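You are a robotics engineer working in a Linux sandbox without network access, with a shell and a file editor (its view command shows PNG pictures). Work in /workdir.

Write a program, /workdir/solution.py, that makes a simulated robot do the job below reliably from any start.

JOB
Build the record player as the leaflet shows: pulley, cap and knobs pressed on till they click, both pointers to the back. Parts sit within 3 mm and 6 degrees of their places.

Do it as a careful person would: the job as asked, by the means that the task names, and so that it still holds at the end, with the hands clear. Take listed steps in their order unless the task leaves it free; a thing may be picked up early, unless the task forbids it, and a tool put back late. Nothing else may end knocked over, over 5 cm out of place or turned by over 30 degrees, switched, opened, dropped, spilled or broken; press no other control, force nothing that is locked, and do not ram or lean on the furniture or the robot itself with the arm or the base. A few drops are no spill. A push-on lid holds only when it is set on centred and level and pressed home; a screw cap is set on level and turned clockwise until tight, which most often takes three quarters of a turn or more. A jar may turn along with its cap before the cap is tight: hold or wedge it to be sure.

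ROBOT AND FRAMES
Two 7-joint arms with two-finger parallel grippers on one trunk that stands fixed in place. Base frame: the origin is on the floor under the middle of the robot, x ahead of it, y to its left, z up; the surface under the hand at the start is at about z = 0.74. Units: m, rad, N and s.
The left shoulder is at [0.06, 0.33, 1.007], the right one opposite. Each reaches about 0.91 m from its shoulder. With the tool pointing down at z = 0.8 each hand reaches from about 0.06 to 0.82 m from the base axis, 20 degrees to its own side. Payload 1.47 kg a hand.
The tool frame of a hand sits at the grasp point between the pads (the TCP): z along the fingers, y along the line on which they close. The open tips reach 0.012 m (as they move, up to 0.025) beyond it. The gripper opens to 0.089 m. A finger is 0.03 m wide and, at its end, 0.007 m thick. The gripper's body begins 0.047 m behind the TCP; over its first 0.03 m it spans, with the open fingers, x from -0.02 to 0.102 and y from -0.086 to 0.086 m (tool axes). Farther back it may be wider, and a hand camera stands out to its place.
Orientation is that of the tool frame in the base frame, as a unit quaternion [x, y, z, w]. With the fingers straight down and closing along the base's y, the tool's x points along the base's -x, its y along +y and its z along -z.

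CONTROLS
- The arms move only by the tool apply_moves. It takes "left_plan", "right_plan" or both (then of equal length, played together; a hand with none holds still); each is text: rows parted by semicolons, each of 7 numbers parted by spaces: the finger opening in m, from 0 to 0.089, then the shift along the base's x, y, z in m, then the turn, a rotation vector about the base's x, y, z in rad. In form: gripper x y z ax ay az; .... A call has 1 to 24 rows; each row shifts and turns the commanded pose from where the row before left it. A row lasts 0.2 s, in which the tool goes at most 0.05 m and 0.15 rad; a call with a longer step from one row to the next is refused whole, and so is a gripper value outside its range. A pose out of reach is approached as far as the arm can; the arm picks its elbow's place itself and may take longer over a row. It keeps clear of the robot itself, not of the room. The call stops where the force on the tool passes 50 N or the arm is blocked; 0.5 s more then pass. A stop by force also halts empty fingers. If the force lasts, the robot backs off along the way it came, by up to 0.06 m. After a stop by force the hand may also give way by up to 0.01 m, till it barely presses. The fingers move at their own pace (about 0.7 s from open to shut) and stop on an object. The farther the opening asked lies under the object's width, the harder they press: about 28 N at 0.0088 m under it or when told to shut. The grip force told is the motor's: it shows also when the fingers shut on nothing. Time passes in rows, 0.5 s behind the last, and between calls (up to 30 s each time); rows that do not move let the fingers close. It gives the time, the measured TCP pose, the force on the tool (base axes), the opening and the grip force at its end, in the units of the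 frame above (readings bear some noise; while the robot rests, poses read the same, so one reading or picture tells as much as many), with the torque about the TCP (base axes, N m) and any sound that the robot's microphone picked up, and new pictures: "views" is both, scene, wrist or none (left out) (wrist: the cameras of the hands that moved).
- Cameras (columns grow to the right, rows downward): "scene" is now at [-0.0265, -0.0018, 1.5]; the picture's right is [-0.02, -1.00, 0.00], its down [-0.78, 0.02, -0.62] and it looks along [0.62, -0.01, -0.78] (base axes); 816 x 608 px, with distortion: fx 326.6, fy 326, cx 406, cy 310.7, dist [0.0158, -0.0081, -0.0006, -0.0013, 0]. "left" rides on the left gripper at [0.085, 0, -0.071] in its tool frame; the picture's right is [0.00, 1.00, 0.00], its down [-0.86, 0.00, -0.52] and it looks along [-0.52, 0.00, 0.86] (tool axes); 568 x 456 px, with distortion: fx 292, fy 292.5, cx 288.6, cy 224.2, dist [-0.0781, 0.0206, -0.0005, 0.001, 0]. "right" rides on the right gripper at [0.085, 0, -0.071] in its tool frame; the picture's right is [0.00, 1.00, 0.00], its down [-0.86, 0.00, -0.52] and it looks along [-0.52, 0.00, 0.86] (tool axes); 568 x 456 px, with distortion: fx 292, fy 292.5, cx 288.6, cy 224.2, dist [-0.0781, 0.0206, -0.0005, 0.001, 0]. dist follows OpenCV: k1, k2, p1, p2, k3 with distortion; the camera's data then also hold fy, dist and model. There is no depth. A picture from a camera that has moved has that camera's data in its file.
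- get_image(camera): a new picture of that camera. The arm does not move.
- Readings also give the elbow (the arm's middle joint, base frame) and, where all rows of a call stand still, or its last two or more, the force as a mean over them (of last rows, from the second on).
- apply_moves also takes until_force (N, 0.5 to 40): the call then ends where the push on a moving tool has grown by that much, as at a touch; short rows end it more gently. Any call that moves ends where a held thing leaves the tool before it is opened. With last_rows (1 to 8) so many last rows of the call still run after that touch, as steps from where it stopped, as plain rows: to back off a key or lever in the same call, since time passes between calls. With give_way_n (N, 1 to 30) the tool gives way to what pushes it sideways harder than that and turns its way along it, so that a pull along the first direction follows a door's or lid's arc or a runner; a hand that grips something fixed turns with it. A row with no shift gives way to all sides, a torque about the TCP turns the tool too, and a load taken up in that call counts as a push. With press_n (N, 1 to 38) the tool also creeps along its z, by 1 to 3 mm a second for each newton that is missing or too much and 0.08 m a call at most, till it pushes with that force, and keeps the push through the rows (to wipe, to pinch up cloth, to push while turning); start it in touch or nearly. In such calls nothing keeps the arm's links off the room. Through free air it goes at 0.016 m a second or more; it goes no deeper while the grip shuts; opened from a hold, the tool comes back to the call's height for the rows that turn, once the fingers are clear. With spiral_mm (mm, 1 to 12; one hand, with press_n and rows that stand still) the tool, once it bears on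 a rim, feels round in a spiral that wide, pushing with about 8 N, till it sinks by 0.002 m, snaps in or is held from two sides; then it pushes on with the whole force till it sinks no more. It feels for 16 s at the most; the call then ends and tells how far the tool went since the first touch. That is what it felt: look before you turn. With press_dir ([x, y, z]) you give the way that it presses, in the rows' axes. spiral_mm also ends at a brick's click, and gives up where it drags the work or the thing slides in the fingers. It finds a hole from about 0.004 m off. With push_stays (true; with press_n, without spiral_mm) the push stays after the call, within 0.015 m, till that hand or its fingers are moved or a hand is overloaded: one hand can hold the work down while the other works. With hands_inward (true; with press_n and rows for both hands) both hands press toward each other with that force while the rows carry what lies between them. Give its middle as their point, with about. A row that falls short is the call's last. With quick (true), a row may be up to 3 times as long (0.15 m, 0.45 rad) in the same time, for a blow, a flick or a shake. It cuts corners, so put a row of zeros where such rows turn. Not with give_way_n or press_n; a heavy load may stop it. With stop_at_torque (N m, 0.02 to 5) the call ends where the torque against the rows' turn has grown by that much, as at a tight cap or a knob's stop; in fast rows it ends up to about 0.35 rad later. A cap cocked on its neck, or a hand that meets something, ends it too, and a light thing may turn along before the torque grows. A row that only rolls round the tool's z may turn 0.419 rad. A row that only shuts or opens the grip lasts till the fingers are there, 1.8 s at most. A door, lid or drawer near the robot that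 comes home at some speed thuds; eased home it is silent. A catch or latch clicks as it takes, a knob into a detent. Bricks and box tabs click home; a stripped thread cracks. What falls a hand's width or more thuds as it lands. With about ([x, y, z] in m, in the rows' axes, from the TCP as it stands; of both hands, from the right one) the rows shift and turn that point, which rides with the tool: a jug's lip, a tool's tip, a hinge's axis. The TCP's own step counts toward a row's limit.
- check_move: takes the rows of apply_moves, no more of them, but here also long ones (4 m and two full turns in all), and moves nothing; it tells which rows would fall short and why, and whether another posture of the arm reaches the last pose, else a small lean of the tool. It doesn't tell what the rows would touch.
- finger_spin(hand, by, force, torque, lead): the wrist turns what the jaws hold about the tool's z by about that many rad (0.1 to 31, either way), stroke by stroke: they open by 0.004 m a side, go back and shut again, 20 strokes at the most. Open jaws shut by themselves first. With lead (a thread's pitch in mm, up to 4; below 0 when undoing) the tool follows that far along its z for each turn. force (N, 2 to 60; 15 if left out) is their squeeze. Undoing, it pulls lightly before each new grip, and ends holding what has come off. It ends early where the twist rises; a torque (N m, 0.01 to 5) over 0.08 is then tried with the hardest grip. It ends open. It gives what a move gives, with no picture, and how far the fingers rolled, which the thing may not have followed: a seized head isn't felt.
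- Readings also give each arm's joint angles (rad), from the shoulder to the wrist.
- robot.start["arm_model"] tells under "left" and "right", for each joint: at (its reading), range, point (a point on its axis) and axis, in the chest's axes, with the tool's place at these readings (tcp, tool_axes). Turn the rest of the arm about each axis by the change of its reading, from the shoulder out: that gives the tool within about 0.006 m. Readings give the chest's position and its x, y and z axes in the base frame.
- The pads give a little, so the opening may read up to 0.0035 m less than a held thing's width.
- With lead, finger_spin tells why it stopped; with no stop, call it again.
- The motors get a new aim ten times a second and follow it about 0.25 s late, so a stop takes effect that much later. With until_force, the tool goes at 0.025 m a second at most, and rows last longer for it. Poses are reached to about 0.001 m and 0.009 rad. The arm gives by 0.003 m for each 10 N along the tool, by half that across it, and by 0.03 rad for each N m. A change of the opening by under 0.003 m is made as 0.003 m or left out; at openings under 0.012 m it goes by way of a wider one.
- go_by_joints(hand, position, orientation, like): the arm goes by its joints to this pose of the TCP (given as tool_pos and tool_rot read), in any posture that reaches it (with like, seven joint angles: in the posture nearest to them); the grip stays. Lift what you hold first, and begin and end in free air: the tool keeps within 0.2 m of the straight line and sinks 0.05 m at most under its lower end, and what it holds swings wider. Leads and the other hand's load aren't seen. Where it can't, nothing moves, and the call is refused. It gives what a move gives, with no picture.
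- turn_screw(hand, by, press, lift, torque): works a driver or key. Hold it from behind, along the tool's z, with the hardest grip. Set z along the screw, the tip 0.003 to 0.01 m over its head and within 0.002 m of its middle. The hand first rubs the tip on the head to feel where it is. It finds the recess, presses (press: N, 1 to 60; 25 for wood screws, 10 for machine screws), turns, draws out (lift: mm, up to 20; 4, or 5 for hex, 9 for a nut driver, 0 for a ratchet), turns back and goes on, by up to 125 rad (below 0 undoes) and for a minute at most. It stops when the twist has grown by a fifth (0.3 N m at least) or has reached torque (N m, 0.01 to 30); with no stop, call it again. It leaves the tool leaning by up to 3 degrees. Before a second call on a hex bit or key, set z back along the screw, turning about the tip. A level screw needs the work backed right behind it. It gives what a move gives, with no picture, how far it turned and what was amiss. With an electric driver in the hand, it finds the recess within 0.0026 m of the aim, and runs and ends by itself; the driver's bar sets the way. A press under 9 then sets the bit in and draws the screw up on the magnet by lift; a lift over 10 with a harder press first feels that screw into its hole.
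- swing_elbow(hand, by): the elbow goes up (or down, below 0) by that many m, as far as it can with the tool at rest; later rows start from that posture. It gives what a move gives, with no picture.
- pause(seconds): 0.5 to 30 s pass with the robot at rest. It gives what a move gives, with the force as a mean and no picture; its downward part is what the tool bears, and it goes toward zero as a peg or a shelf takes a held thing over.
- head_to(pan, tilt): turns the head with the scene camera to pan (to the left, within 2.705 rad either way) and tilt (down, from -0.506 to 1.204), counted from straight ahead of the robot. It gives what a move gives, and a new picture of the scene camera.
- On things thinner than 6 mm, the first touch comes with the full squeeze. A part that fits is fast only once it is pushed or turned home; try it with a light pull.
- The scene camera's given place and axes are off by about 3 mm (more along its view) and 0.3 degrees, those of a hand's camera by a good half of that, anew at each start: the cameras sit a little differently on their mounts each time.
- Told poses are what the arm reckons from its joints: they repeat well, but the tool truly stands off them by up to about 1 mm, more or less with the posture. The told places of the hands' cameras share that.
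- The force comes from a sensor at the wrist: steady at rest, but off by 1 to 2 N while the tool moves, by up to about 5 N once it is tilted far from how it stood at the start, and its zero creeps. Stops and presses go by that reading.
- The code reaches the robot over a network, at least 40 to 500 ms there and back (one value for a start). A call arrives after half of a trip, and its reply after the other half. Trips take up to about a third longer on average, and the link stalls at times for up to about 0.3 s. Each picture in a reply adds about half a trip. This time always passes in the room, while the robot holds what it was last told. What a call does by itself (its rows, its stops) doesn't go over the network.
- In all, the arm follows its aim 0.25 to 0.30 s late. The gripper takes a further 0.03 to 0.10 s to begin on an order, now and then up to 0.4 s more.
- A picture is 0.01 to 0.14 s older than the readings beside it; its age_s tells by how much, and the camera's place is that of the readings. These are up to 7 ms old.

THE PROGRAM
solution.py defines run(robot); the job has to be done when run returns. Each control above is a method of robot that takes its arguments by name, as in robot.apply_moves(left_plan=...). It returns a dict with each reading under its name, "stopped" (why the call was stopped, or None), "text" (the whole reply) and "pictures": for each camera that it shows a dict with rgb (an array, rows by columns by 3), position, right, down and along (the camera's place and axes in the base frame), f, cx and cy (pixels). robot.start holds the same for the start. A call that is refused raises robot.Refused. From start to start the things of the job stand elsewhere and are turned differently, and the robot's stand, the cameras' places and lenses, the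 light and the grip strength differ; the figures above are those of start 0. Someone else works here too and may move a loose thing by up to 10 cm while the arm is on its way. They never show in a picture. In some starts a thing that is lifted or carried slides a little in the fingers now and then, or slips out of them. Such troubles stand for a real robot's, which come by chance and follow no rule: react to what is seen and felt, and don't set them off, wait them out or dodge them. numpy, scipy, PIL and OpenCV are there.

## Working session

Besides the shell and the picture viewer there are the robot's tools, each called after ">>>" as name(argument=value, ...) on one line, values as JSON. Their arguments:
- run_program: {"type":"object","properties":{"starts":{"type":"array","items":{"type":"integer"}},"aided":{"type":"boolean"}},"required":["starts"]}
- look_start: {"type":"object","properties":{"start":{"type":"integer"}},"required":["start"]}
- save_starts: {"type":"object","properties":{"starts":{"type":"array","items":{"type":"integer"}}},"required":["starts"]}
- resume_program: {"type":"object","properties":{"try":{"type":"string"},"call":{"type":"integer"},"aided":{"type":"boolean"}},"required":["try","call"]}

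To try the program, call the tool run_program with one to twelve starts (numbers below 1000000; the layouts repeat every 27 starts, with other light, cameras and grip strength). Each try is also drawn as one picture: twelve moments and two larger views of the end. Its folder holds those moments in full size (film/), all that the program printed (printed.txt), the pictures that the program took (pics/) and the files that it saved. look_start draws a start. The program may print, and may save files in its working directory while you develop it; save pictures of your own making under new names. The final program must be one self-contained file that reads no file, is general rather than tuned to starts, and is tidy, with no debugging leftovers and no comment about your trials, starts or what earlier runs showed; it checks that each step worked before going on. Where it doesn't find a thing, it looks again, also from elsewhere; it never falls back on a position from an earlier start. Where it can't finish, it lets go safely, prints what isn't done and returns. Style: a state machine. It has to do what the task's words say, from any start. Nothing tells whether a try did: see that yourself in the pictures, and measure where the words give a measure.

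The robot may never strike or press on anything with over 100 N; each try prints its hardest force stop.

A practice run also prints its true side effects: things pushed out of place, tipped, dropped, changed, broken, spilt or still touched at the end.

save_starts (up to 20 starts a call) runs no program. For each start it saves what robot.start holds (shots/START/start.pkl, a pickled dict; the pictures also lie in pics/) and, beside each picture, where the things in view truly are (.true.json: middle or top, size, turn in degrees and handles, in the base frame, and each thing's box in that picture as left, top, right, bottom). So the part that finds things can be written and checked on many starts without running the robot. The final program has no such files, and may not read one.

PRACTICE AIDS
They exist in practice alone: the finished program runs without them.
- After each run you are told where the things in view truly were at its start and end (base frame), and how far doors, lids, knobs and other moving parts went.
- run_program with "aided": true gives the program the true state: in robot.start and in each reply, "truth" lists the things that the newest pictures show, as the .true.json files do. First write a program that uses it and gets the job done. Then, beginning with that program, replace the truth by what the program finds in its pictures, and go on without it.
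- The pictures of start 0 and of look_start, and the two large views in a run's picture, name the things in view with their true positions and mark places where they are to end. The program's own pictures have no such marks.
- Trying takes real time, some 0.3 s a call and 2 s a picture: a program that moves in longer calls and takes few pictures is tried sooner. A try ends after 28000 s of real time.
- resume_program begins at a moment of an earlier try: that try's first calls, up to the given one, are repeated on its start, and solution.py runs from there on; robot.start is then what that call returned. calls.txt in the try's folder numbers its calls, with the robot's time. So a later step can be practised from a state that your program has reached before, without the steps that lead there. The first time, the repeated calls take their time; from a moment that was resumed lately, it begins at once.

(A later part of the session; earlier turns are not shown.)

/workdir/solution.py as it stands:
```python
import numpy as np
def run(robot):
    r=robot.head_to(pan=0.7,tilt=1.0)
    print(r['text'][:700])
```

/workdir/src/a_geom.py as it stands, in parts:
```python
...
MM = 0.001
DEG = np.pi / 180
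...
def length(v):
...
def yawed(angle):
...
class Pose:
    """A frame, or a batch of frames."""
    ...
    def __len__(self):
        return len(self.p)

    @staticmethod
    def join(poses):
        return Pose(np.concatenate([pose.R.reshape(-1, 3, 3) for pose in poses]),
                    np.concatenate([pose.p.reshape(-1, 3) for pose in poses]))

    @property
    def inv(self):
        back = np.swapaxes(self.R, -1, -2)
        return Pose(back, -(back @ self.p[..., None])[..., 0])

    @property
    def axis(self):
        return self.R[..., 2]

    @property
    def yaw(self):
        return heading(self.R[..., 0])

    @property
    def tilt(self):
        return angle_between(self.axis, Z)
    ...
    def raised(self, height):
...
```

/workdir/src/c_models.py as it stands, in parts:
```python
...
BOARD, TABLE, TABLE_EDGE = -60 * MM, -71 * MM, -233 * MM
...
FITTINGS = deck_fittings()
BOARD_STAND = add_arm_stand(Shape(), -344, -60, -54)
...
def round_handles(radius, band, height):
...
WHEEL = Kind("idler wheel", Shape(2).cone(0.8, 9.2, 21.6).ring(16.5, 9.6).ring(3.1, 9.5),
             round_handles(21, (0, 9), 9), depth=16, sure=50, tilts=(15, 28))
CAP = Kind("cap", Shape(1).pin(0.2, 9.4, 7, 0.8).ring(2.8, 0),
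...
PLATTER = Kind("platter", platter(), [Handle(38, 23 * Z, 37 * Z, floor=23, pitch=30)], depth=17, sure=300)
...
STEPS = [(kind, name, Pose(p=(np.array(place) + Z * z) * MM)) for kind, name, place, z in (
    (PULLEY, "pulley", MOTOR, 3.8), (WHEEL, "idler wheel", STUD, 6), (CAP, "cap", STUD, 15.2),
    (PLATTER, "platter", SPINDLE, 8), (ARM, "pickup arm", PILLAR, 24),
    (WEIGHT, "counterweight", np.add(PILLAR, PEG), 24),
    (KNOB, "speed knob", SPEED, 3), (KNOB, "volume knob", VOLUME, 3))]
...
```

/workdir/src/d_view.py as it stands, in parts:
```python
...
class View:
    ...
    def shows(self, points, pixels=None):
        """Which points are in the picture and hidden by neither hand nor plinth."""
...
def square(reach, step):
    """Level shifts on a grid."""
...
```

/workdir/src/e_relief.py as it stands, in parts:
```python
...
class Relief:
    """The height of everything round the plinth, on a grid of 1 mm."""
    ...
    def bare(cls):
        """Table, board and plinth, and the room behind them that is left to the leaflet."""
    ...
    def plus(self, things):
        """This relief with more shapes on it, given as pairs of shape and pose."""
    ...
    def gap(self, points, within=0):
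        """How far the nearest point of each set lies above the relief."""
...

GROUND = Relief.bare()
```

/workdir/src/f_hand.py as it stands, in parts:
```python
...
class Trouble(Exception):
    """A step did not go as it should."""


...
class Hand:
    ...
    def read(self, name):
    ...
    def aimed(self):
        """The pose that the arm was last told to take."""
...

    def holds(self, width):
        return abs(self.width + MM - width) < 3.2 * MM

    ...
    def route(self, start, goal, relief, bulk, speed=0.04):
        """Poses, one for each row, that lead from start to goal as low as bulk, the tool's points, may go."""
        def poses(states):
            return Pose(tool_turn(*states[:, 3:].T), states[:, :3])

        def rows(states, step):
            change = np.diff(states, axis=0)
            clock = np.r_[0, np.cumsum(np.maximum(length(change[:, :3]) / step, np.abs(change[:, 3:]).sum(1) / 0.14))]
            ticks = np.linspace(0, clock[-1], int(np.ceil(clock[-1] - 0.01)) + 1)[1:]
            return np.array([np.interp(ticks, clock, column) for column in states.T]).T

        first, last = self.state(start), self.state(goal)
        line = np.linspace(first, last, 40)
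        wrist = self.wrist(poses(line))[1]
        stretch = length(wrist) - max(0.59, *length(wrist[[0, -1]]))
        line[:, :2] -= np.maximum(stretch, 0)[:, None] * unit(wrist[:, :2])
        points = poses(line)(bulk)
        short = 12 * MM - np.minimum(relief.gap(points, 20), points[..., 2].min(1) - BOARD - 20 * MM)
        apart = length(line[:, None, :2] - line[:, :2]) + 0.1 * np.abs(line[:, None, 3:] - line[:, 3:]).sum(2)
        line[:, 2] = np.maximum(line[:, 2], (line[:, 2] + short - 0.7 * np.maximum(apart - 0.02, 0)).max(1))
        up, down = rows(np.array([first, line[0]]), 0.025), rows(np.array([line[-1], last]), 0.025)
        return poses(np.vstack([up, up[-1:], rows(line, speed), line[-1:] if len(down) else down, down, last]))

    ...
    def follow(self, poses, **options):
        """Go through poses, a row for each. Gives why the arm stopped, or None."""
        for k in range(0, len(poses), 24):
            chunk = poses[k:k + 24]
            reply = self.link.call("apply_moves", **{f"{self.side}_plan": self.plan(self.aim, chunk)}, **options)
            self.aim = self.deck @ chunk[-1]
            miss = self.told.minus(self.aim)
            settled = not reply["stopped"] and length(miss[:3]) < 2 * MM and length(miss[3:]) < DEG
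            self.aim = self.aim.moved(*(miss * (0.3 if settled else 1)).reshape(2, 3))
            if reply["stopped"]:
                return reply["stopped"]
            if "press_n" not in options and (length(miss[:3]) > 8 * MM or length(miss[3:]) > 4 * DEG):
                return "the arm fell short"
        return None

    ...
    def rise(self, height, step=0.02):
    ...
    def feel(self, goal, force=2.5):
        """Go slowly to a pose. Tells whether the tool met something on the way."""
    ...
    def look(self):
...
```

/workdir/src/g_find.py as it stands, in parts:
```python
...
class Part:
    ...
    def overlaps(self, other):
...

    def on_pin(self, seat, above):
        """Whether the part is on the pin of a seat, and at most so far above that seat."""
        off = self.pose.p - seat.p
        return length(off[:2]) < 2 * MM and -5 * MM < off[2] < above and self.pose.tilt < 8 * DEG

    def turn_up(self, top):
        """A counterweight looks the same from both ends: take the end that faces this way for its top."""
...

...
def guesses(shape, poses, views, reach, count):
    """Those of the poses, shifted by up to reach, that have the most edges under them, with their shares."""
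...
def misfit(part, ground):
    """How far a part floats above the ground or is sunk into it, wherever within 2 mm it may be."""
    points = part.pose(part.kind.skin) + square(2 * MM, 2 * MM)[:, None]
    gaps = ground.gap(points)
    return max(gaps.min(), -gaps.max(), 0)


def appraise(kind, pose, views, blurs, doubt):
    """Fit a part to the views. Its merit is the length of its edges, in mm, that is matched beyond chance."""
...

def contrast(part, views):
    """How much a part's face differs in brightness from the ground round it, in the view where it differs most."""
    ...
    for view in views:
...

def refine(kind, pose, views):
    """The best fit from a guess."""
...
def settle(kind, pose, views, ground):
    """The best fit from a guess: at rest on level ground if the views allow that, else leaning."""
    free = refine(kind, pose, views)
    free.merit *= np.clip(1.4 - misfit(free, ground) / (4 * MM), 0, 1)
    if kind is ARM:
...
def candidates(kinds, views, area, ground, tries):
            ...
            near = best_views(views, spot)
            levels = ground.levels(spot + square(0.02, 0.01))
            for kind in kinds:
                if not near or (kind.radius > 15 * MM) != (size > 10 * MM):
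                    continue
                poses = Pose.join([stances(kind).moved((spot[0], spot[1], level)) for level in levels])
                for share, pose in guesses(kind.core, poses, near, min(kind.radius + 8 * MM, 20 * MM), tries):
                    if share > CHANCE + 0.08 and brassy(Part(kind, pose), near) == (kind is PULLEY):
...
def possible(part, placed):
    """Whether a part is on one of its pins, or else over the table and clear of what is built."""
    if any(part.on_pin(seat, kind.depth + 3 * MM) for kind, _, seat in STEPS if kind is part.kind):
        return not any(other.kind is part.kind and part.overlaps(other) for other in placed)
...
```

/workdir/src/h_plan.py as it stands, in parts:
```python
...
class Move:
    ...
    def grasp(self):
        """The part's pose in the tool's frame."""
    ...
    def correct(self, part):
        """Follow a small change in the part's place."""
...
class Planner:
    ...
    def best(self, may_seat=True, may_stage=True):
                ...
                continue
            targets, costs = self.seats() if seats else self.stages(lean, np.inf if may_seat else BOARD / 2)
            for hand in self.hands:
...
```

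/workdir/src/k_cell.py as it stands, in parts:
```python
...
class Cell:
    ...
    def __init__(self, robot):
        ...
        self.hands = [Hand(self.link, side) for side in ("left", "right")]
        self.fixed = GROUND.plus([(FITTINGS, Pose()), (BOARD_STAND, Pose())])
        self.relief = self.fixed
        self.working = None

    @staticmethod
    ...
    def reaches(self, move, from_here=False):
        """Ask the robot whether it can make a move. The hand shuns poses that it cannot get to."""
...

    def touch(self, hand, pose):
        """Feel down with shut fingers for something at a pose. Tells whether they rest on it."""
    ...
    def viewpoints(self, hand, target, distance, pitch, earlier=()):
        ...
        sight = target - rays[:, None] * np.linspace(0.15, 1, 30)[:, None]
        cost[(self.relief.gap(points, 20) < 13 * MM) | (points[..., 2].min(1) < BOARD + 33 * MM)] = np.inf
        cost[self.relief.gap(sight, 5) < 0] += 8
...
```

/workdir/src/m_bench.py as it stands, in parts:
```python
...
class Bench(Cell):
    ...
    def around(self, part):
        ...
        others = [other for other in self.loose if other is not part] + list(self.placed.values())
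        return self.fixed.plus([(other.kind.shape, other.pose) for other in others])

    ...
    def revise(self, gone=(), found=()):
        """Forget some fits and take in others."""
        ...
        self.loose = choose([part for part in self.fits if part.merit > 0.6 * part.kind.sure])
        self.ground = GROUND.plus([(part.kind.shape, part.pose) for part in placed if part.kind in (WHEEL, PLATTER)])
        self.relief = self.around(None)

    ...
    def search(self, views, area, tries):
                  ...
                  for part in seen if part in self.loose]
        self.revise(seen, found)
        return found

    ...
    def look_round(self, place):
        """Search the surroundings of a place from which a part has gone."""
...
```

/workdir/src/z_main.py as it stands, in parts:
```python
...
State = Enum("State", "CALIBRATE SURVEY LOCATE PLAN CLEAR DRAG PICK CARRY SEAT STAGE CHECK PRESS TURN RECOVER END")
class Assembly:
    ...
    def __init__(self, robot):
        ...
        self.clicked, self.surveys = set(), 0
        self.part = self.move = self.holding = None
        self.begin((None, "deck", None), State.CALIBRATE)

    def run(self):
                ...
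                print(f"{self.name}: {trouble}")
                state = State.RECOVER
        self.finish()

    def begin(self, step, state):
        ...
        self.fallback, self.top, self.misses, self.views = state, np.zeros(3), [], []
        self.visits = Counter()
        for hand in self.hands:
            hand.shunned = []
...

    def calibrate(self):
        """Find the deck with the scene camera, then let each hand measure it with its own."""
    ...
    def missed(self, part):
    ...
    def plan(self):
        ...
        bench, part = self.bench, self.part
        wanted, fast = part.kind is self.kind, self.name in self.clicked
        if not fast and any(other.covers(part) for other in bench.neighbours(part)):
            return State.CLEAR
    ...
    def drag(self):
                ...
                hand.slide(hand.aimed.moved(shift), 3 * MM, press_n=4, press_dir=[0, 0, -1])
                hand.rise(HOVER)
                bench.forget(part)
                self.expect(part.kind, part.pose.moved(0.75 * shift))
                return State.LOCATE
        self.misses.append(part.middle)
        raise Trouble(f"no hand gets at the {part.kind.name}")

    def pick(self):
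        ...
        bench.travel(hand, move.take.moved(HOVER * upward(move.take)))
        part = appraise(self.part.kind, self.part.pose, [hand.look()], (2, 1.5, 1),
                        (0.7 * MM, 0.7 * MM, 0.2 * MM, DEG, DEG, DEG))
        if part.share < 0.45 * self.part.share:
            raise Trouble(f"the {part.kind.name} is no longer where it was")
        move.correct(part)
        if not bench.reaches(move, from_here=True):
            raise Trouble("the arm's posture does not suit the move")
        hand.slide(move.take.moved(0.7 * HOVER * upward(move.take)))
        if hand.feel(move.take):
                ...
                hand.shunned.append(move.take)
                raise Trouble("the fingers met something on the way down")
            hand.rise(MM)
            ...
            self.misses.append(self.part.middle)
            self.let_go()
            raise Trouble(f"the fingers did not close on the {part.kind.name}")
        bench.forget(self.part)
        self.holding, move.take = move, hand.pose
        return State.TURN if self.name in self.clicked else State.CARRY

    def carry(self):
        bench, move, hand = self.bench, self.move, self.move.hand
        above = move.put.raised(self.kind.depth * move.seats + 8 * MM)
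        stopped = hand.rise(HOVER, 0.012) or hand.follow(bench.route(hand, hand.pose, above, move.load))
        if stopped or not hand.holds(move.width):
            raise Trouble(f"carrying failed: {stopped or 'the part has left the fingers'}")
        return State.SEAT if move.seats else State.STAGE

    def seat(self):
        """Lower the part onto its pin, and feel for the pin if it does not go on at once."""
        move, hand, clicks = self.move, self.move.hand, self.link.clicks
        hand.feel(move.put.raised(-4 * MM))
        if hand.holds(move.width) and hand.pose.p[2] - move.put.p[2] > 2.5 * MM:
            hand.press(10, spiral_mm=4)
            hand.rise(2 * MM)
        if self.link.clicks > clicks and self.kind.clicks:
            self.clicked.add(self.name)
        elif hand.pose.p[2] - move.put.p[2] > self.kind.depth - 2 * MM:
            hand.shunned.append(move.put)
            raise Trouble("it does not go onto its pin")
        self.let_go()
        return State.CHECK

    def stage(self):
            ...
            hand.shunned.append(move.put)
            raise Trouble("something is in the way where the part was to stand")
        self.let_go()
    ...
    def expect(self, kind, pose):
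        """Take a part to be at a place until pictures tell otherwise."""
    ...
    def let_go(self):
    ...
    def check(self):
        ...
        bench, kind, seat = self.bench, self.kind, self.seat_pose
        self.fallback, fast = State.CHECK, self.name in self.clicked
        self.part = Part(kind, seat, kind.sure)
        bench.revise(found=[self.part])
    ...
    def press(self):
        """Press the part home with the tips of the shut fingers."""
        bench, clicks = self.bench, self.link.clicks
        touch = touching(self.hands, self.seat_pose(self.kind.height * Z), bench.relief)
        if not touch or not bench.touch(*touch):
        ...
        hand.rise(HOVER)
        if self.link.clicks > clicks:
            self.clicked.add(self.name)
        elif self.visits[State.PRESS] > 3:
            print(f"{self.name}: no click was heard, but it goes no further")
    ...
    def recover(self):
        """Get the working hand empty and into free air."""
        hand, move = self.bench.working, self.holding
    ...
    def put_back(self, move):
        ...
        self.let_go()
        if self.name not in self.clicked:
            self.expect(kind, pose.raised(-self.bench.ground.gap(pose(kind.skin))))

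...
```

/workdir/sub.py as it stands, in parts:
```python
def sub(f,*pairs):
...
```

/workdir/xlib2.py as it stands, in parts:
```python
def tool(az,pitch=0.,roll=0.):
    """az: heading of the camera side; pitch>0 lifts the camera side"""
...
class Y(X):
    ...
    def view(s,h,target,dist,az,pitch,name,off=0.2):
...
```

View /workdir/v/a.png

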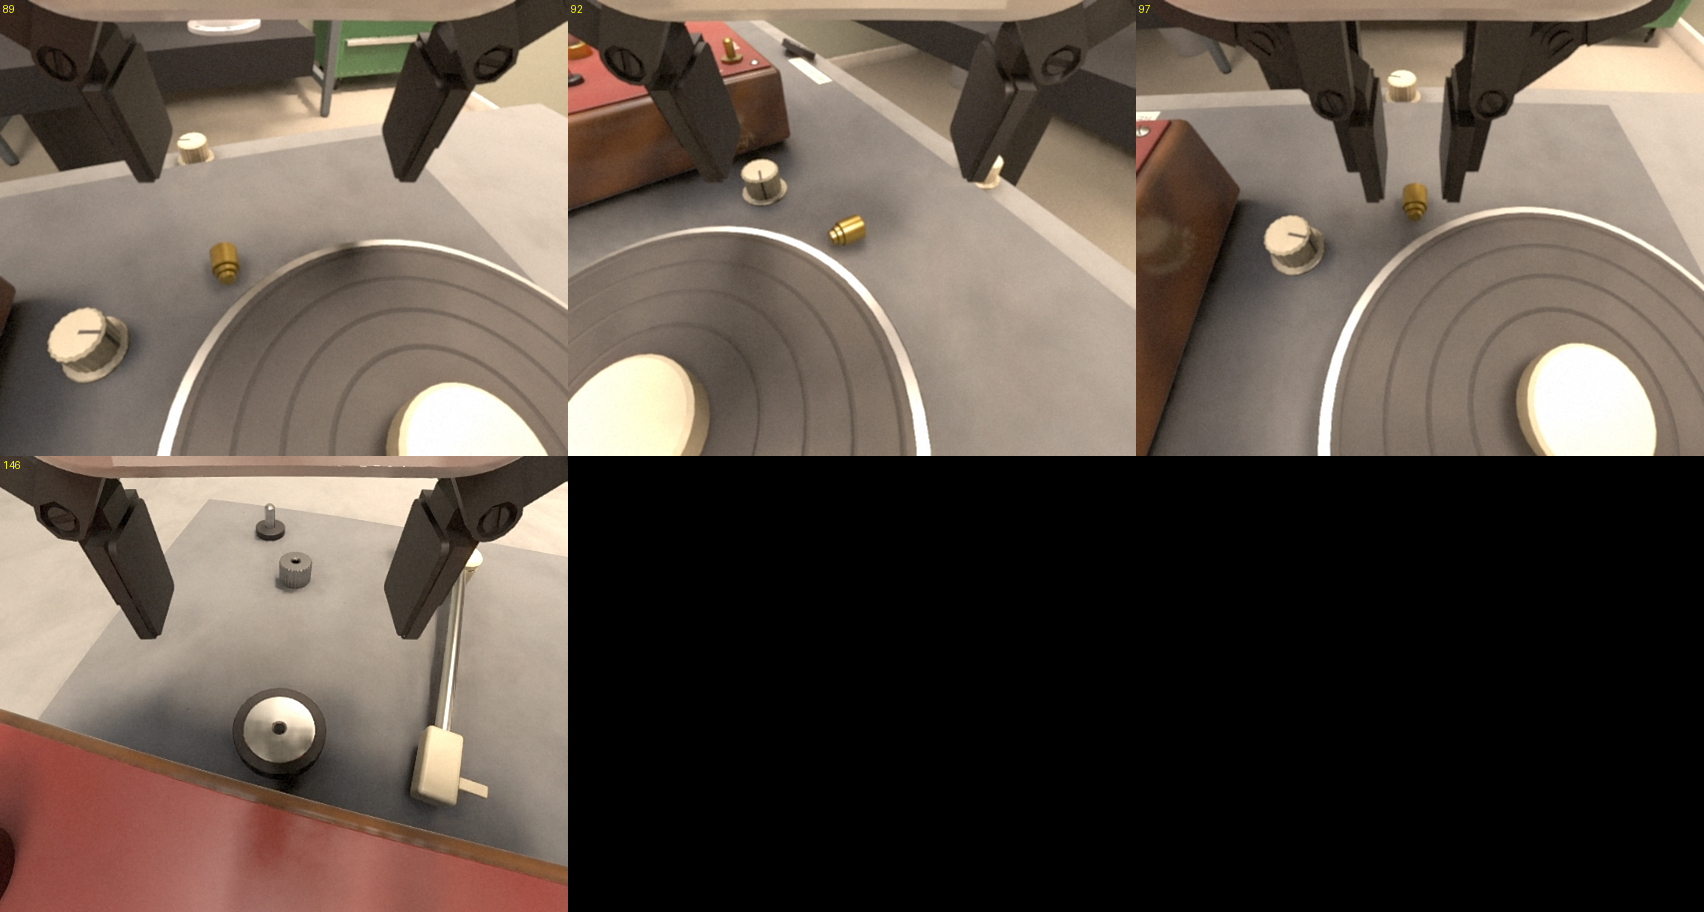

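```bash
cd /workdir; cp -r src src_023; cat sub.py; cat > ed.py <<'E'
from sub import sub
sub('src/c_models.py',("round_handles(21, (0, 9), 9)","round_handles(21.5, (0, 9), 9)"))
sub('src/e_relief.py',("GROUND = Relief.bare()","GROUND = Relief.bare()\nFIXED = GROUND.plus([(FITTINGS, Pose()), (BOARD_STAND, Pose())])"))
sub('src/f_hand.py',
('''    """A step did not go as it should."""
''','''    """A step did not go as it should; place, if given, is where things were not as expected."""

    def __init__(self, text, place=None):
        super().__init__(text)
        self.place = place
'''),
('''    def holds(self, width):''','''    @property
    def knuckle(self):
        """The middle of the wrist in the tool's frame, as the arm now stands."""
        return yawed(self.sign * self.read("joint angles")[6]) @ (-0.076, 0, -0.247)

    def holds(self, width):'''),
('''        line = np.linspace(first, last, 40)
''','''        line = np.linspace(first, last, 40)
        if max(abs(first[4]), abs(last[4])) > 50 * DEG:
            # Swing round upright and lean only at the ends, or the wrist may fold over under the tool.
            line[:, 4] = np.linspace(*np.clip((first[4], last[4]), -10 * DEG, 10 * DEG), len(line))
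            line = np.vstack([np.linspace(first, line[0], 12), line, np.linspace(line[-1], last, 12)])
'''),
("points[..., 2].min(1) - BOARD - 20 * MM)","points[..., 2].min(1) - BOARD - 29 * MM)"),
('''            settled = not reply["stopped"] and length(miss[:3]) < 2 * MM and length(miss[3:]) < DEG
''','''            pressed = reply["stopped"] or "press_n" in options
            settled = not pressed and length(miss[:3]) < 2 * MM and length(miss[3:]) < DEG
'''),
('''            if "press_n" not in options and (''','''            if not pressed and ('''))
sub('src/g_find.py',
('''    def turn_up(self, top):''','''    @property
    def pinned(self):
        """Whether the part is on one of its pins, though perhaps cocked."""
        return any(length((self.pose.p - seat.p)[:2]) < 3.5 * MM and self.pose.tilt < 25 * DEG
                   and -5 * MM < (self.pose.p - seat.p)[2] < kind.depth + 3 * MM
                   for kind, _, seat in STEPS if kind is self.kind)

    def turn_up(self, top):'''),
('''    def on_pin(self, seat, above):
        """Whether the part is on the pin of a seat, and at most so far above that seat."""
        off = self.pose.p - seat.p
        return length(off[:2]) < 2 * MM and -5 * MM < off[2] < above and self.pose.tilt < 8 * DEG
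''','''    def on_pin(self, seat, above, aside=2 * MM, tilt=8 * DEG):
        """Whether the part is on the pin of a seat, and at most so far from that seat."""
        off = self.pose.p - seat.p
        return length(off[:2]) < aside and -5 * MM < off[2] < above and self.pose.tilt < tilt
'''),
('''        return any(length((self.pose.p - seat.p)[:2]) < 3.5 * MM and self.pose.tilt < 25 * DEG
                   and -5 * MM < (self.pose.p - seat.p)[2] < kind.depth + 3 * MM
''','''        return any(self.on_pin(seat, kind.depth + 3 * MM, 3.5 * MM, 25 * DEG)
'''),
('''    """How far a part floats above the ground or is sunk into it, wherever within 2 mm it may be."""''',
 '''    """How far a part floats above ground and fittings or is sunk into the ground, within 2 mm of where it is."""'''),
('''    return max(gaps.min(), -gaps.max(), 0)''','''    return 0 if part.pinned else max(min(gaps.min(), FIXED.gap(points).min()), -gaps.max(), 0)'''),
('''def contrast(part, views):''','''def recognise(part, view, least):
    """The part as a near view shows it, or None if that matches less than least of what was matched before."""
    if view.shows(part.pose(part.kind.skin)).mean() < 0.5:
        return part
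    shifted = guesses(part.kind.shape, Pose.join([part.pose]), [view], 5 * MM, 1)[0][1]
    same, moved = (appraise(part.kind, pose, [view], (2, 1.5, 1), (0.7 * MM, 0.7 * MM, 0.2 * MM, DEG, DEG, DEG))
                   for pose in (part.pose, shifted))
    if moved.share > max(same.share + 0.15, 0.7 * part.share):
        return moved
    return same if same.share > least * part.share else None


def contrast(part, views):'''),
('''    free = refine(kind, pose, views)
''','''    free, ground = refine(kind, pose, views), GROUND if kind is PLATTER else ground
'''),
('''            levels = ground.levels(spot + square(0.02, 0.01))
            for kind in kinds:
                if not near or (kind.radius > 15 * MM) != (size > 10 * MM):
                    continue
''','''            for kind in kinds:
                if not near or (kind.radius > 15 * MM) != (size > 10 * MM):
                    continue
                levels = (GROUND if kind is PLATTER else ground).levels(spot + square(0.02, 0.01))
'''),
('''    if any(part.on_pin(seat, kind.depth + 3 * MM) for kind, _, seat in STEPS if kind is part.kind):''','''    if part.pinned:'''))
sub('src/k_cell.py',
('''        self.fixed = GROUND.plus([(FITTINGS, Pose()), (BOARD_STAND, Pose())])
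        self.relief = self.fixed
        self.working = None
''','''        self.relief, self.working = FIXED, None
'''),
('''    def touch(self, hand, pose):''','''    def spares_wrist(self, hand, goal):
        """Whether the wrist stays clear of everything if the hand goes straight on to a near pose."""
        return self.relief.gap(goal(hand.knuckle[None]), 40) > 0.06

    def touch(self, hand, pose):'''),
("BOARD + 33 * MM","BOARD + 41 * MM"))
sub('src/m_bench.py',
("self.fixed.plus(","FIXED.plus("),
('''        self.ground = GROUND.plus([(part.kind.shape, part.pose) for part in placed if part.kind in (WHEEL, PLATTER)])
''','''        flat = [part for part in placed + self.loose if part.kind is PLATTER or (part.kind is WHEEL and part.pinned)]
        self.ground = GROUND.plus([(part.kind.shape, part.pose) for part in flat])
'''),
('''        self.revise(seen, found)
''','''        sure = [part for part in found if part.merit > part.kind.sure]
        stale = [part for part in self.fits if any(new.kind is part.kind and new.overlaps(part) for new in sure)]
        self.revise(seen + stale, found)
'''))
sub('src/z_main.py',
('''        self.part = self.move = self.holding = None
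''','''        self.part = self.move = self.holding = self.trouble = None
'''),
('''                state = State.RECOVER
''','''                self.trouble, state = trouble, State.RECOVER
'''),
('''        self.visits = Counter()
''','''        self.visits, self.clicks_before = Counter(), np.inf
'''),
('''    def calibrate(self):''','''    @property
    def fast(self):
        """Whether the part of this step has clicked home."""
        return self.kind.clicks and (self.name in self.clicked or self.link.clicks > self.clicks_before)

    def calibrate(self):'''),
('''        wanted, fast = part.kind is self.kind, self.name in self.clicked
''','''        wanted, fast = part.kind is self.kind, self.fast
'''),
('''        part = appraise(self.part.kind, self.part.pose, [hand.look()], (2, 1.5, 1),
                        (0.7 * MM, 0.7 * MM, 0.2 * MM, DEG, DEG, DEG))
        if part.share < 0.45 * self.part.share:
            raise Trouble(f"the {part.kind.name} is no longer where it was")
        move.correct(part)
        if not bench.reaches(move, from_here=True):
            raise Trouble("the arm's posture does not suit the move")
''','''        part = recognise(self.part, hand.look(), 0.45 * 0.6 ** self.missed(self.part))
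        if part is None:
            self.misses.append(self.part.middle)
            raise Trouble(f"the {self.part.kind.name} is no longer where it was")
        move.correct(part)
        if not bench.spares_wrist(hand, move.take) or not bench.reaches(move, from_here=True):
            hand.shunned.append(move.take)
            raise Trouble("the arm's posture does not suit the move")
'''),
('''raise Trouble("the fingers met something on the way down")''','''raise Trouble("the fingers met something on the way down", part.middle)'''),
('''            self.let_go()
            raise Trouble(f"the fingers did not close on the {part.kind.name}")
''','''            width = hand.width
            self.let_go()
            raise Trouble(f"the fingers closed to {width / MM:.0f} mm, which does not fit the {part.kind.name}")
'''),
("return State.TURN if self.name in self.clicked else State.CARRY","return State.TURN if self.fast else State.CARRY"),
('''        above = move.put.raised(self.kind.depth * move.seats + 8 * MM)
''','''        above = move.put.raised(HOVER)
'''),
('''        return State.SEAT if move.seats else State.STAGE
''','''        if not bench.spares_wrist(hand, move.put):
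            hand.shunned.append(move.put)
            raise Trouble("the wrist would come down on the table")
        return State.SEAT if move.seats else State.STAGE
'''),
('''        """Lower the part onto its pin, and feel for the pin if it does not go on at once."""
        move, hand, clicks = self.move, self.move.hand, self.link.clicks
        hand.feel(move.put.raised(-4 * MM))
        if hand.holds(move.width) and hand.pose.p[2] - move.put.p[2] > 2.5 * MM:
            hand.press(10, spiral_mm=4)
            hand.rise(2 * MM)
        if self.link.clicks > clicks and self.kind.clicks:
            self.clicked.add(self.name)
        elif hand.pose.p[2] - move.put.p[2] > self.kind.depth - 2 * MM:
            hand.shunned.append(move.put)
            raise Trouble("it does not go onto its pin")
        self.let_go()
''','''        """Lower the part onto its pin. Where it sticks, let the pin guide it; where it bears on top, feel round."""
        def way_left():
            return hand.pose.p[2] - move.put.p[2]

        move, hand, mouth = self.move, self.move.hand, self.kind.depth - 2 * MM
        self.clicks_before = self.link.clicks
        for _ in range(4):
            hand.feel(hand.aimed.raised(-way_left() - 4 * MM))
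            before = way_left()
            if before < 2.5 * MM or self.fast or not hand.holds(move.width):
                break
            hand.press(8, give_way_n=1)
            if way_left() > max(before - 0.5 * MM, mouth - MM) and not self.fast:
                hand.press(10, spiral_mm=4)
            hand.rise(1.5 * MM)
        if way_left() > mouth and not self.fast:
            hand.shunned.append(move.put)
            raise Trouble("it does not go onto its pin")
        self.let_go()
'''),
('''raise Trouble("something is in the way where the part was to stand")''','''raise Trouble("something is in the way where the part was to stand", move.put(move.grasp.p))'''),
('''        self.fallback, fast = State.CHECK, self.name in self.clicked
''','''        self.fallback, fast = State.CHECK, self.fast
        self.clicked |= {self.name} if fast else set()
'''),
('''        bench, clicks = self.bench, self.link.clicks
''','''        bench, self.clicks_before = self.bench, self.link.clicks
'''),
('''        if self.link.clicks > clicks:
            self.clicked.add(self.name)
        elif self.visits[State.PRESS] > 3:''','''        if not self.fast and self.visits[State.PRESS] > 3:'''),
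('''        """Get the working hand empty and into free air."""''','''        """Get the working hand empty and into free air, and look at any place that was not as expected."""'''),
('''                hand.rise(HOVER)
        except Trouble as trouble:
            print(f"the hand is not clear: {trouble}")
''','''                hand.rise(HOVER)
            if self.trouble.place is not None:
                self.bench.look_round(self.trouble.place)
        except Trouble as trouble:
            print(f"{self.name}: {trouble}")
'''),
("        if self.name not in self.clicked:\n            self.expect(","        if not self.fast:\n            self.expect("))
E
python3 ed.py; cat src/a_geom.py | sed -n 1,125p
```

```text
def sub(f,*pairs):
    s=open(f).read()
    for a,b in pairs:
        assert s.count(a)==1,(f,a,s.count(a))
        s=s.replace(a,b)
    open(f,'w').write(s)
"""Builds the record player of the leaflet, by sight and touch.

All places are kept in the frame of the deck: its origin is the middle of the plinth's top,
x points to the back and z up. Each hand learns where that frame lies, and how its camera is
mounted, from pictures of the plinth. Parts are found by fitting their known shapes to the
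edges in the pictures. The state machine at the end of the file takes the leaflet's steps in
order and checks each of them.
"""
from collections import Counter
from enum import Enum
from functools import cached_property, lru_cache

import cv2
import numpy as np
from scipy.spatial.transform import Rotation

MM = 0.001
DEG = np.pi / 180
X, Y, Z = np.eye(3)


# ---------------------------------------------------------------- geometry

def length(v):
    return np.linalg.norm(v, axis=-1)


def unit(v):
    return v / np.maximum(length(v), 1e-12)[..., None]


def rot(vector):
    return Rotation.from_rotvec(vector).as_matrix()


def rotvec(matrix):
    return Rotation.from_matrix(matrix).as_rotvec()


def yawed(angle):
    return rot(np.multiply.outer(angle, Z))


def heading(v):
    return np.arctan2(v[..., 1], v[..., 0])


def wrap(angle):
    return (angle + np.pi) % (2 * np.pi) - np.pi


def angle_between(a, b):
    return np.arccos(np.clip((unit(a) * unit(b)).sum(-1), -1, 1))


def combinations(*lists):
    """Every combination of the lists' values, as one flat array for each list."""
    return [grid.ravel() for grid in np.meshgrid(*lists, indexing="ij")]


def tool_turn(azimuth, pitch=0.0, roll=0.0):
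    """Fingers down and camera side towards azimuth; pitch lifts that side, roll lifts one finger."""
    angles = np.stack(np.broadcast_arrays(azimuth, roll + np.pi, pitch), -1)
    return Rotation.from_euler("ZXY", angles).as_matrix()


def tool_angles(R):
    """Azimuth, pitch and roll of a tool orientation."""
    return (np.arctan2(R[..., 0, 1], -R[..., 1, 1]), np.arctan2(R[..., 2, 0], -R[..., 2, 2]),
            -np.arcsin(np.clip(R[..., 2, 1], -1, 1)))


class Pose:
    """A frame, or a batch of frames."""

    def __init__(self, R=np.eye(3), p=np.zeros(3)):
        R, p = np.asarray(R, float), np.asarray(p, float)
        batch = np.broadcast_shapes(R.shape[:-2], p.shape[:-1])
        self.R, self.p = np.broadcast_to(R, batch + (3, 3)), np.broadcast_to(p, batch + (3,))

    def __matmul__(self, other):
        return Pose(self.R @ other.R, (self.R @ other.p[..., None])[..., 0] + self.p)

    def __call__(self, points):
        if np.ndim(points) == 1:
            return self.R @ points + self.p
        return points @ np.swapaxes(self.R, -1, -2) + self.p[..., None, :]

    def __getitem__(self, index):
        return Pose(self.R[index], self.p[index])

    def __len__(self):
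        return len(self.p)

    @staticmethod
    def join(poses):
        return Pose(np.concatenate([pose.R.reshape(-1, 3, 3) for pose in poses]),
                    np.concatenate([pose.p.reshape(-1, 3) for pose in poses]))

    @property
    def inv(self):
        back = np.swapaxes(self.R, -1, -2)
        return Pose(back, -(back @ self.p[..., None])[..., 0])

    @property
    def axis(self):
        return self.R[..., 2]

    @property
    def yaw(self):
        return heading(self.R[..., 0])

    @property
    def tilt(self):
        return angle_between(self.axis, Z)

    def moved(self, shift, turn=None):
        return Pose(self.R if turn is None else rot(turn) @ self.R, self.p + shift)

    def raised(self, height):
        return self.moved(np.multiply.outer(height, Z))

    def minus(self, other):
        """The shift and the turn that take the other pose to this one."""
        return np.concatenate([self.p - other.p, rotvec(self.R @ other.inv.R)], -1)
```

```bash
cd /workdir; python3 - <<'E'
from sub import sub
sub('src/h_plan.py',("np.inf if may_seat else BOARD / 2","np.inf if may_seat else BOARD + 5 * MM"))
E
cat src/*.py dev_log.py > solution.py; python3 -c "import solution"; cat t17.py | head -40
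```

```text
from lib import *
cv2.setNumThreads(1)
class FL: reading={k+'_'+n:v for k in('left','right') for n,v in(('tool_rot',[0,1,0,0]),('tool_pos',[0.3,0,1.1]))}
def parts_of(s):
    f='cache_parts_%d.pkl'%s; f='v/'+f
    if not os.path.exists(f):
        d=load(DATA[s]); set_tints(d); out=[]
        for kind,c,t in truths(d,s):
            W=[v for v in d['V'] if v.tag=='close '+t['name'] and length(v.project(c)-v.centre)<70 and length(v.camera.p-c)<0.37][:2]
            r=0.09 if kind is ARM else 0.03; A=((c[0]-r,c[0]+r),(c[1]-r,c[1]+r))
            F=(candidates([kind],W,A,GROUND,8) if W else [])+candidates([kind],[v for v in d['V'] if v.tag=='survey'],A,GROUND,6)
            F=[p for p in F if length(p.pose(kind.centre)-c)<0.012]
            if F: p=max(F,key=lambda p:p.merit); out.append((KINDS.index(kind),p.pose.R.copy(),p.pose.p.copy(),p.merit))
        pickle.dump((out,d['cal']),open(f,'wb'))
    out,cal=pickle.load(open(f,'rb'))
    return choose([Part(KINDS[k],Pose(R,p),max(m,60)) for k,R,p,m in out],[]),cal
if __name__=='__main__':
  for s in (list(map(int,sys.argv[2:])) or list(DATA)[int(sys.argv[1])::2]):
    P,cal=parts_of(s); H=[Hand(FL,k) for k in('left','right')]
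    for h in H: h.deck=Pose(*cal[h.side][:2])
    fixed=GROUND.plus([(FITTINGS,Pose()),(BOARD_STAND,Pose())]); placed=[]; line=[]; t0=time.time()
    for kind,name,seat in STEPS:
        c=[p for p in P if p.kind is kind]
        if not c: line.append(name[:3]+':absent'); continue
        part=c[0]; P.remove(part); txt=name[:3]+'%d'%(part.pose.tilt/DEG)
        for k in range(4):
            around=fixed.plus([(p.kind.shape,p.pose) for p in P+placed])
            m=Planner(H,part,seat,GROUND,around).best()
            if m is None: txt+=' NONE'; break
            e=m.put@m.grasp; a=tool_angles(m.take.R); b=tool_angles(m.put.R)
            txt+=' %s%s%d/%d%s(%.0f)'%(m.hand.side[0].upper(),'' if m.seats else '>t%d:'%round(e.tilt/DEG),round(a[1]/DEG),round(b[1]/DEG),'r%d/%d'%(a[2]/DEG,b[2]/DEG) if max(abs(a[2]),abs(b[2]))>8*DEG else '',m.cost)
            if m.seats: break
            lean=0 if e.tilt<45*DEG else 90*DEG
            R=rot((lean-e.tilt)*unit(np.cross(Z,e.axis)+1e-9*X))@e.R; q=Pose(R,e.p); part=Part(kind,q.raised(-GROUND.gap(q(kind.skin))))
        placed.append(Part(kind,seat)); line.append(txt)
    print(s,'%.0fs'%(time.time()-t0),' | '.join(line),flush=True)
```

>>> run_program(starts=[149,150,152,156,158,159,160,161], aided=true)

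```text
start 149: the program ran to its end; ended at 677 s after 435 calls; force stops 0; side effects: none; picture: runs/026_start149/film.png
truly, at the start (base frame, m): idler wheel middle [0.427, 0.004, 0.755], turned -167.0 degrees; platter middle [0.478, 0.52, 0.77], turned 51.0 degrees; pickup arm middle [0.468, -0.166, 0.757], turned -70.0 degrees; counterweight middle [0.216, 0.146, 0.753], turned -36.0 degrees; motor pulley middle [0.488, 0.057, 0.757], turned 70.0 degrees; idler cap middle [0.231, 0.256, 0.756], turned -47.0 degrees; pointer knob middle [0.267, 0.207, 0.76], turned -19.0 degrees; pointer knob middle [0.269, 0.31, 0.76], turned -161.0 degrees; record player plinth middle [0.427, 0.225, 0.804], turned -90.0 degrees; grey job board middle [0.397, 0.225, 0.759], turned -90.0 degrees; record player leaflet middle [0.795, 0.19, 0.873], turned -106.0 degrees
truly, at the end (base frame, m): platter middle [0.432, 0.26, 0.838], turned 12.0 degrees; pickup arm middle [0.433, 0.121, 0.847], turned -90.0 degrees; counterweight middle [0.521, 0.125, 0.852], turned -14.0 degrees; pointer knob middle [0.341, 0.173, 0.823], turned -91.0 degrees; pointer knob middle [0.341, 0.341, 0.823], turned -90.0 degrees; valve carton middle [0.462, -0.708, 0.752], turned -10.0 degrees; brown mailer left inner wall middle [0.347, -0.807, 0.741], turned to -0.0 degrees (shut 90.0, open 0.0); brown mailer left wall top middle [0.347, -0.838, 0.741], turned to -0.0 degrees (shut 90.0, open 0.0); brown mailer left back ear middle [0.426, -0.88, 0.741], turned to 0.0 degrees (shut 90.0, open 0.0); brown mailer left outer wall middle [0.347, -0.87, 0.741], turned to -0.0 degrees (shut 90.0, open 0.0); brown mailer left lid wing middle [0.507, -0.89, 0.741], turned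 to 0.0 degrees (shut 90.0, open 0.0); brown mailer left front ear middle [0.268, -0.88, 0.741], turned to -0.0 degrees (shut 90.0, open 0.0)
truly, parts that move: brown mailer left lid wing turns from 90 (shut) to 0 (open) degrees: 0 at the start, 0 to 0 on the way, 0 at the end; brown mailer left back ear turns from 90 (shut) to 0 (open) degrees: 0 at the start, 0 to 0 on the way, 0 at the end; brown mailer left inner wall turns from 90 (shut) to 0 (open) degrees: -0 at the start, -0 to -0 on the way, -0 at the end; brown mailer left outer wall turns from 90 (shut) to 0 (open) degrees: -0 at the start, -0 to -0 on the way, -0 at the end; brown mailer left wall top turns from 90 (shut) to 0 (open) degrees: -0 at the start, -0 to -0 on the way, -0 at the end; brown mailer left front ear turns from 90 (shut) to 0 (open) degrees: -0 at the start, -0 to -0 on the way, -0 at the end
pickup arm: carrying failed: stopped in row 8 (left hand): the held thing left the tool; the commanded pose is now the measured one
The record player is built.

start 150: the program ran to its end; ended at 827 s after 539 calls; force stops 0; side effects: none; picture: runs/026_start150/film.png
truly, at the start (base frame, m): idler wheel middle [0.499, -0.355, 0.744], turned 150.0 degrees; platter middle [0.629, 0.448, 0.77], turned -78.0 degrees; pickup arm middle [0.628, -0.332, 0.757], turned 36.0 degrees; counterweight middle [0.382, -0.072, 0.758], turned 74.0 degrees; motor pulley middle [0.428, -0.216, 0.757], turned 149.0 degrees; idler cap middle [0.614, -0.214, 0.756], turned 110.0 degrees; pointer knob middle [0.394, 0.114, 0.76], turned 179.0 degrees; pointer knob middle [0.403, 0.373, 0.76], turned 19.0 degrees; record player plinth middle [0.577, 0.075, 0.804], turned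 -90.0 degrees; grey job board middle [0.547, 0.075, 0.759], turned -90.0 degrees
truly, at the end (base frame, m): platter middle [0.582, 0.11, 0.838], turned -118.0 degrees; pickup arm middle [0.583, -0.029, 0.847], turned -90.0 degrees; counterweight middle [0.672, -0.025, 0.852], turned 154.0 degrees; pointer knob middle [0.491, 0.023, 0.823], turned -91.0 degrees; pointer knob middle [0.491, 0.191, 0.823], turned -88.0 degrees; valve carton middle [0.612, -0.858, 0.752], turned -10.0 degrees
idler wheel: the arm's posture does not suit the move
idler wheel: the arm's posture does not suit the move
cap: the arm's posture does not suit the move
cap: the arm's posture does not suit the move
cap: the arm's posture does not suit the move
cap: the arm's posture does not suit the move
The record player is built.

start 152: the program ran to its end; ended at 726 s after 499 calls; force stops 0; side effects: none; picture: runs/026_start152/film.png
truly, at the start (base frame, m): idler wheel middle [0.385, 0.078, 0.755], turned 70.0 degrees; platter middle [0.67, 0.493, 0.77], turned 177.0 degrees; pickup arm middle [0.605, -0.212, 0.754], turned 134.0 degrees; counterweight middle [0.403, -0.068, 0.758], turned -171.0 degrees; motor pulley middle [0.383, 0.182, 0.757], turned 118.0 degrees; idler cap middle [0.423, 0.184, 0.756], turned 129.0 degrees; pointer knob middle [0.435, 0.537, 0.76], turned -144.0 degrees; pointer knob middle [0.383, 0.388, 0.76], turned 110.0 degrees; record player plinth middle [0.577, 0.175, 0.804], turned -90.0 degrees; grey job board middle [0.547, 0.175, 0.759], turned -90.0 degrees
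truly, at the end (base frame, m): platter middle [0.582, 0.21, 0.838], turned 157.0 degrees; pickup arm middle [0.583, 0.071, 0.847], turned -90.0 degrees; counterweight middle [0.672, 0.075, 0.852], turned -132.0 degrees; pointer knob middle [0.491, 0.123, 0.823], turned -88.0 degrees; pointer knob middle [0.491, 0.291, 0.823], turned -88.0 degrees; valve carton middle [0.612, -0.758, 0.752], turned -10.0 degrees; brown mailer left inner wall middle [0.497, -0.856, 0.741], turned to -0.0 degrees (shut 90.0, open 0.0); brown mailer left wall top middle [0.497, -0.888, 0.741], turned to -0.0 degrees (shut 90.0, open 0.0)
truly, parts that move: brown mailer left inner wall turns from 90 (shut) to 0 (open) degrees: -0 at the start, -0 to -0 on the way, -0 at the end; brown mailer left wall top turns from 90 (shut) to 0 (open) degrees: -0 at the start, -0 to -0 on the way, -0 at the end; brown mailer left outer wall turns from 90 (shut) to 0 (open) degrees: -0 at the start, -0 to -0 on the way, -0 at the end; brown mailer left front ear turns from 90 (shut) to 0 (open) degrees: -0 at the start, -0 to -0 on the way, -0 at the end
The record player is built.

start 156: the program ran to its end; ended at 726 s after 457 calls; force stops 0; side effects: none; picture: runs/026_start156/film.png
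truly, at the start (base frame, m): idler wheel middle [0.475, -0.036, 0.755], turned -23.0 degrees; platter middle [0.716, 0.363, 0.77], turned 26.0 degrees; pickup arm middle [0.747, -0.337, 0.76], turned 173.0 degrees; counterweight middle [0.617, -0.145, 0.758], turned -31.0 degrees; motor pulley middle [0.461, 0.058, 0.746], turned 11.0 degrees; idler cap middle [0.502, -0.265, 0.756], turned 176.0 degrees; pointer knob middle [0.458, 0.253, 0.749], turned 165.0 degrees; pointer knob middle [0.603, 0.201, 0.76], turned -13.0 degrees; record player plinth middle [0.677, 0.025, 0.804], turned -90.0 degrees; grey job board middle [0.647, 0.025, 0.759], turned -90.0 degrees
truly, at the end (base frame, m): platter middle [0.682, 0.06, 0.838], turned -4.0 degrees; pickup arm middle [0.683, -0.079, 0.847], turned -90.0 degrees; counterweight middle [0.772, -0.075, 0.852], turned -101.0 degrees; pointer knob middle [0.591, -0.027, 0.823], turned -90.0 degrees; pointer knob middle [0.591, 0.141, 0.823], turned -89.0 degrees
platter: carrying failed: stopped in row 4 (left hand): the held thing left the tool; the commanded pose is now the measured one
pickup arm: carrying failed: stopped in row 24 (right hand): the held thing left the tool; the commanded pose is now the measured one
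The record player is built.

start 158: the program ran to its end; ended at 731 s after 520 calls; force stops 0; side effects: none; picture: runs/026_start158/film.png
truly, at the start (base frame, m): idler wheel middle [0.601, -0.227, 0.755], turned -16.0 degrees; platter middle [0.491, 0.308, 0.77], turned -77.0 degrees; pickup arm middle [0.347, -0.377, 0.761], turned 66.0 degrees; counterweight middle [0.547, -0.429, 0.75], turned 3.0 degrees; motor pulley middle [0.552, -0.273, 0.757], turned 152.0 degrees; idler cap middle [0.308, 0.045, 0.756], turned -6.0 degrees; pointer knob middle [0.309, 0.28, 0.76], turned -19.0 degrees; pointer knob middle [0.263, 0.129, 0.751], turned 91.0 degrees; record player plinth middle [0.477, -0.025, 0.804], turned -90.0 degrees; grey job board middle [0.447, -0.025, 0.759], turned -90.0 degrees
truly, at the end (base frame, m): platter middle [0.482, 0.01, 0.838], turned -117.0 degrees; pickup arm middle [0.483, -0.129, 0.847], turned -90.0 degrees; counterweight middle [0.573, -0.124, 0.852], turned -67.0 degrees; pointer knob middle [0.391, 0.091, 0.823], turned -90.0 degrees; pointer knob middle [0.391, -0.077, 0.823], turned -92.0 degrees
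The record player is built.

start 159: the program ran to its end; ended at 650 s after 435 calls; force stops 0; side effects: none; picture: runs/026_start159/film.png
truly, at the start (base frame, m): idler wheel middle [0.374, -0.022, 0.754], turned -109.0 degrees; platter middle [0.63, 0.476, 0.77], turned -56.0 degrees; pickup arm middle [0.465, -0.271, 0.754], turned -113.0 degrees; counterweight middle [0.357, 0.12, 0.75], turned -94.0 degrees; motor pulley middle [0.622, -0.253, 0.757], turned -22.0 degrees; idler cap middle [0.617, -0.178, 0.756], turned 10.0 degrees; pointer knob middle [0.422, 0.126, 0.76], turned 177.0 degrees; pointer knob middle [0.388, 0.458, 0.76], turned 153.0 degrees; record player plinth middle [0.577, 0.125, 0.804], turned -90.0 degrees; grey job board middle [0.547, 0.125, 0.759], turned -90.0 degrees
truly, at the end (base frame, m): platter middle [0.582, 0.161, 0.838], turned -86.0 degrees; pickup arm middle [0.583, 0.021, 0.847], turned -90.0 degrees; counterweight middle [0.672, 0.025, 0.852], turned -38.0 degrees; pointer knob middle [0.491, 0.241, 0.823], turned -88.0 degrees; pointer knob middle [0.491, 0.073, 0.823], turned -88.0 degrees; valve carton middle [0.612, -0.808, 0.752], turned -10.0 degrees; brown mailer left inner wall middle [0.497, -0.906, 0.741], turned to -0.0 degrees (shut 90.0, open 0.0)
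truly, parts that move: brown mailer left inner wall turns from 90 (shut) to 0 (open) degrees: -0 at the start, -0 to -0 on the way, -0 at the end
The record player is built.

start 160: the program ran to its end; ended at 692 s after 502 calls; force stops 0; side effects: none; picture: runs/026_start160/film.png
truly, at the start (base frame, m): idler wheel middle [0.737, -0.14, 0.755], turned -49.0 degrees; platter middle [0.636, 0.457, 0.77], turned -4.0 degrees; pickup arm middle [0.657, -0.108, 0.761], turned 95.0 degrees; counterweight middle [0.437, -0.204, 0.758], turned 168.0 degrees; motor pulley middle [0.77, -0.345, 0.746], turned 158.0 degrees; idler cap middle [0.526, -0.102, 0.756], turned -19.0 degrees; pointer knob middle [0.462, 0.307, 0.76], turned 28.0 degrees; pointer knob middle [0.432, 0.071, 0.76], turned 108.0 degrees; record player plinth middle [0.627, 0.075, 0.804], turned -90.0 degrees; grey job board middle [0.597, 0.075, 0.759], turned -90.0 degrees
truly, at the end (base frame, m): platter middle [0.632, 0.11, 0.838], turned -34.0 degrees; pickup arm middle [0.633, -0.03, 0.847], turned -89.0 degrees; counterweight middle [0.722, -0.024, 0.852], turned 91.0 degrees; pointer knob middle [0.541, 0.191, 0.823], turned -91.0 degrees; pointer knob middle [0.541, 0.023, 0.823], turned -90.0 degrees
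idler wheel: it does not sit as it should
The record player is built.

start 161: the program ran to its end; ended at 738 s after 508 calls; force stops 0; side effects: none; picture: runs/026_start161/film.png
truly, at the start (base frame, m): idler wheel middle [0.437, -0.157, 0.755], turned 6.0 degrees; platter middle [0.637, 0.377, 0.77], turned 168.0 degrees; pickup arm middle [0.633, -0.416, 0.753], turned 53.0 degrees; counterweight middle [0.484, -0.068, 0.758], turned -4.0 degrees; motor pulley middle [0.526, -0.197, 0.757], turned 14.0 degrees; idler cap middle [0.726, -0.236, 0.756], turned 134.0 degrees; pointer knob middle [0.412, 0.007, 0.749], turned -153.0 degrees; pointer knob middle [0.418, 0.212, 0.751], turned -93.0 degrees; record player plinth middle [0.627, 0.025, 0.804], turned -90.0 degrees; grey job board middle [0.597, 0.025, 0.759], turned -90.0 degrees
truly, at the end (base frame, m): platter middle [0.632, 0.06, 0.838], turned 138.0 degrees; pickup arm middle [0.633, -0.08, 0.847], turned -89.0 degrees; counterweight middle [0.723, -0.074, 0.852], turned 15.0 degrees; pointer knob middle [0.541, 0.141, 0.823], turned -89.0 degrees; pointer knob middle [0.541, -0.027, 0.823], turned -90.0 degrees
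counterweight: the counterweight is no longer where it was
The record player is built.
```

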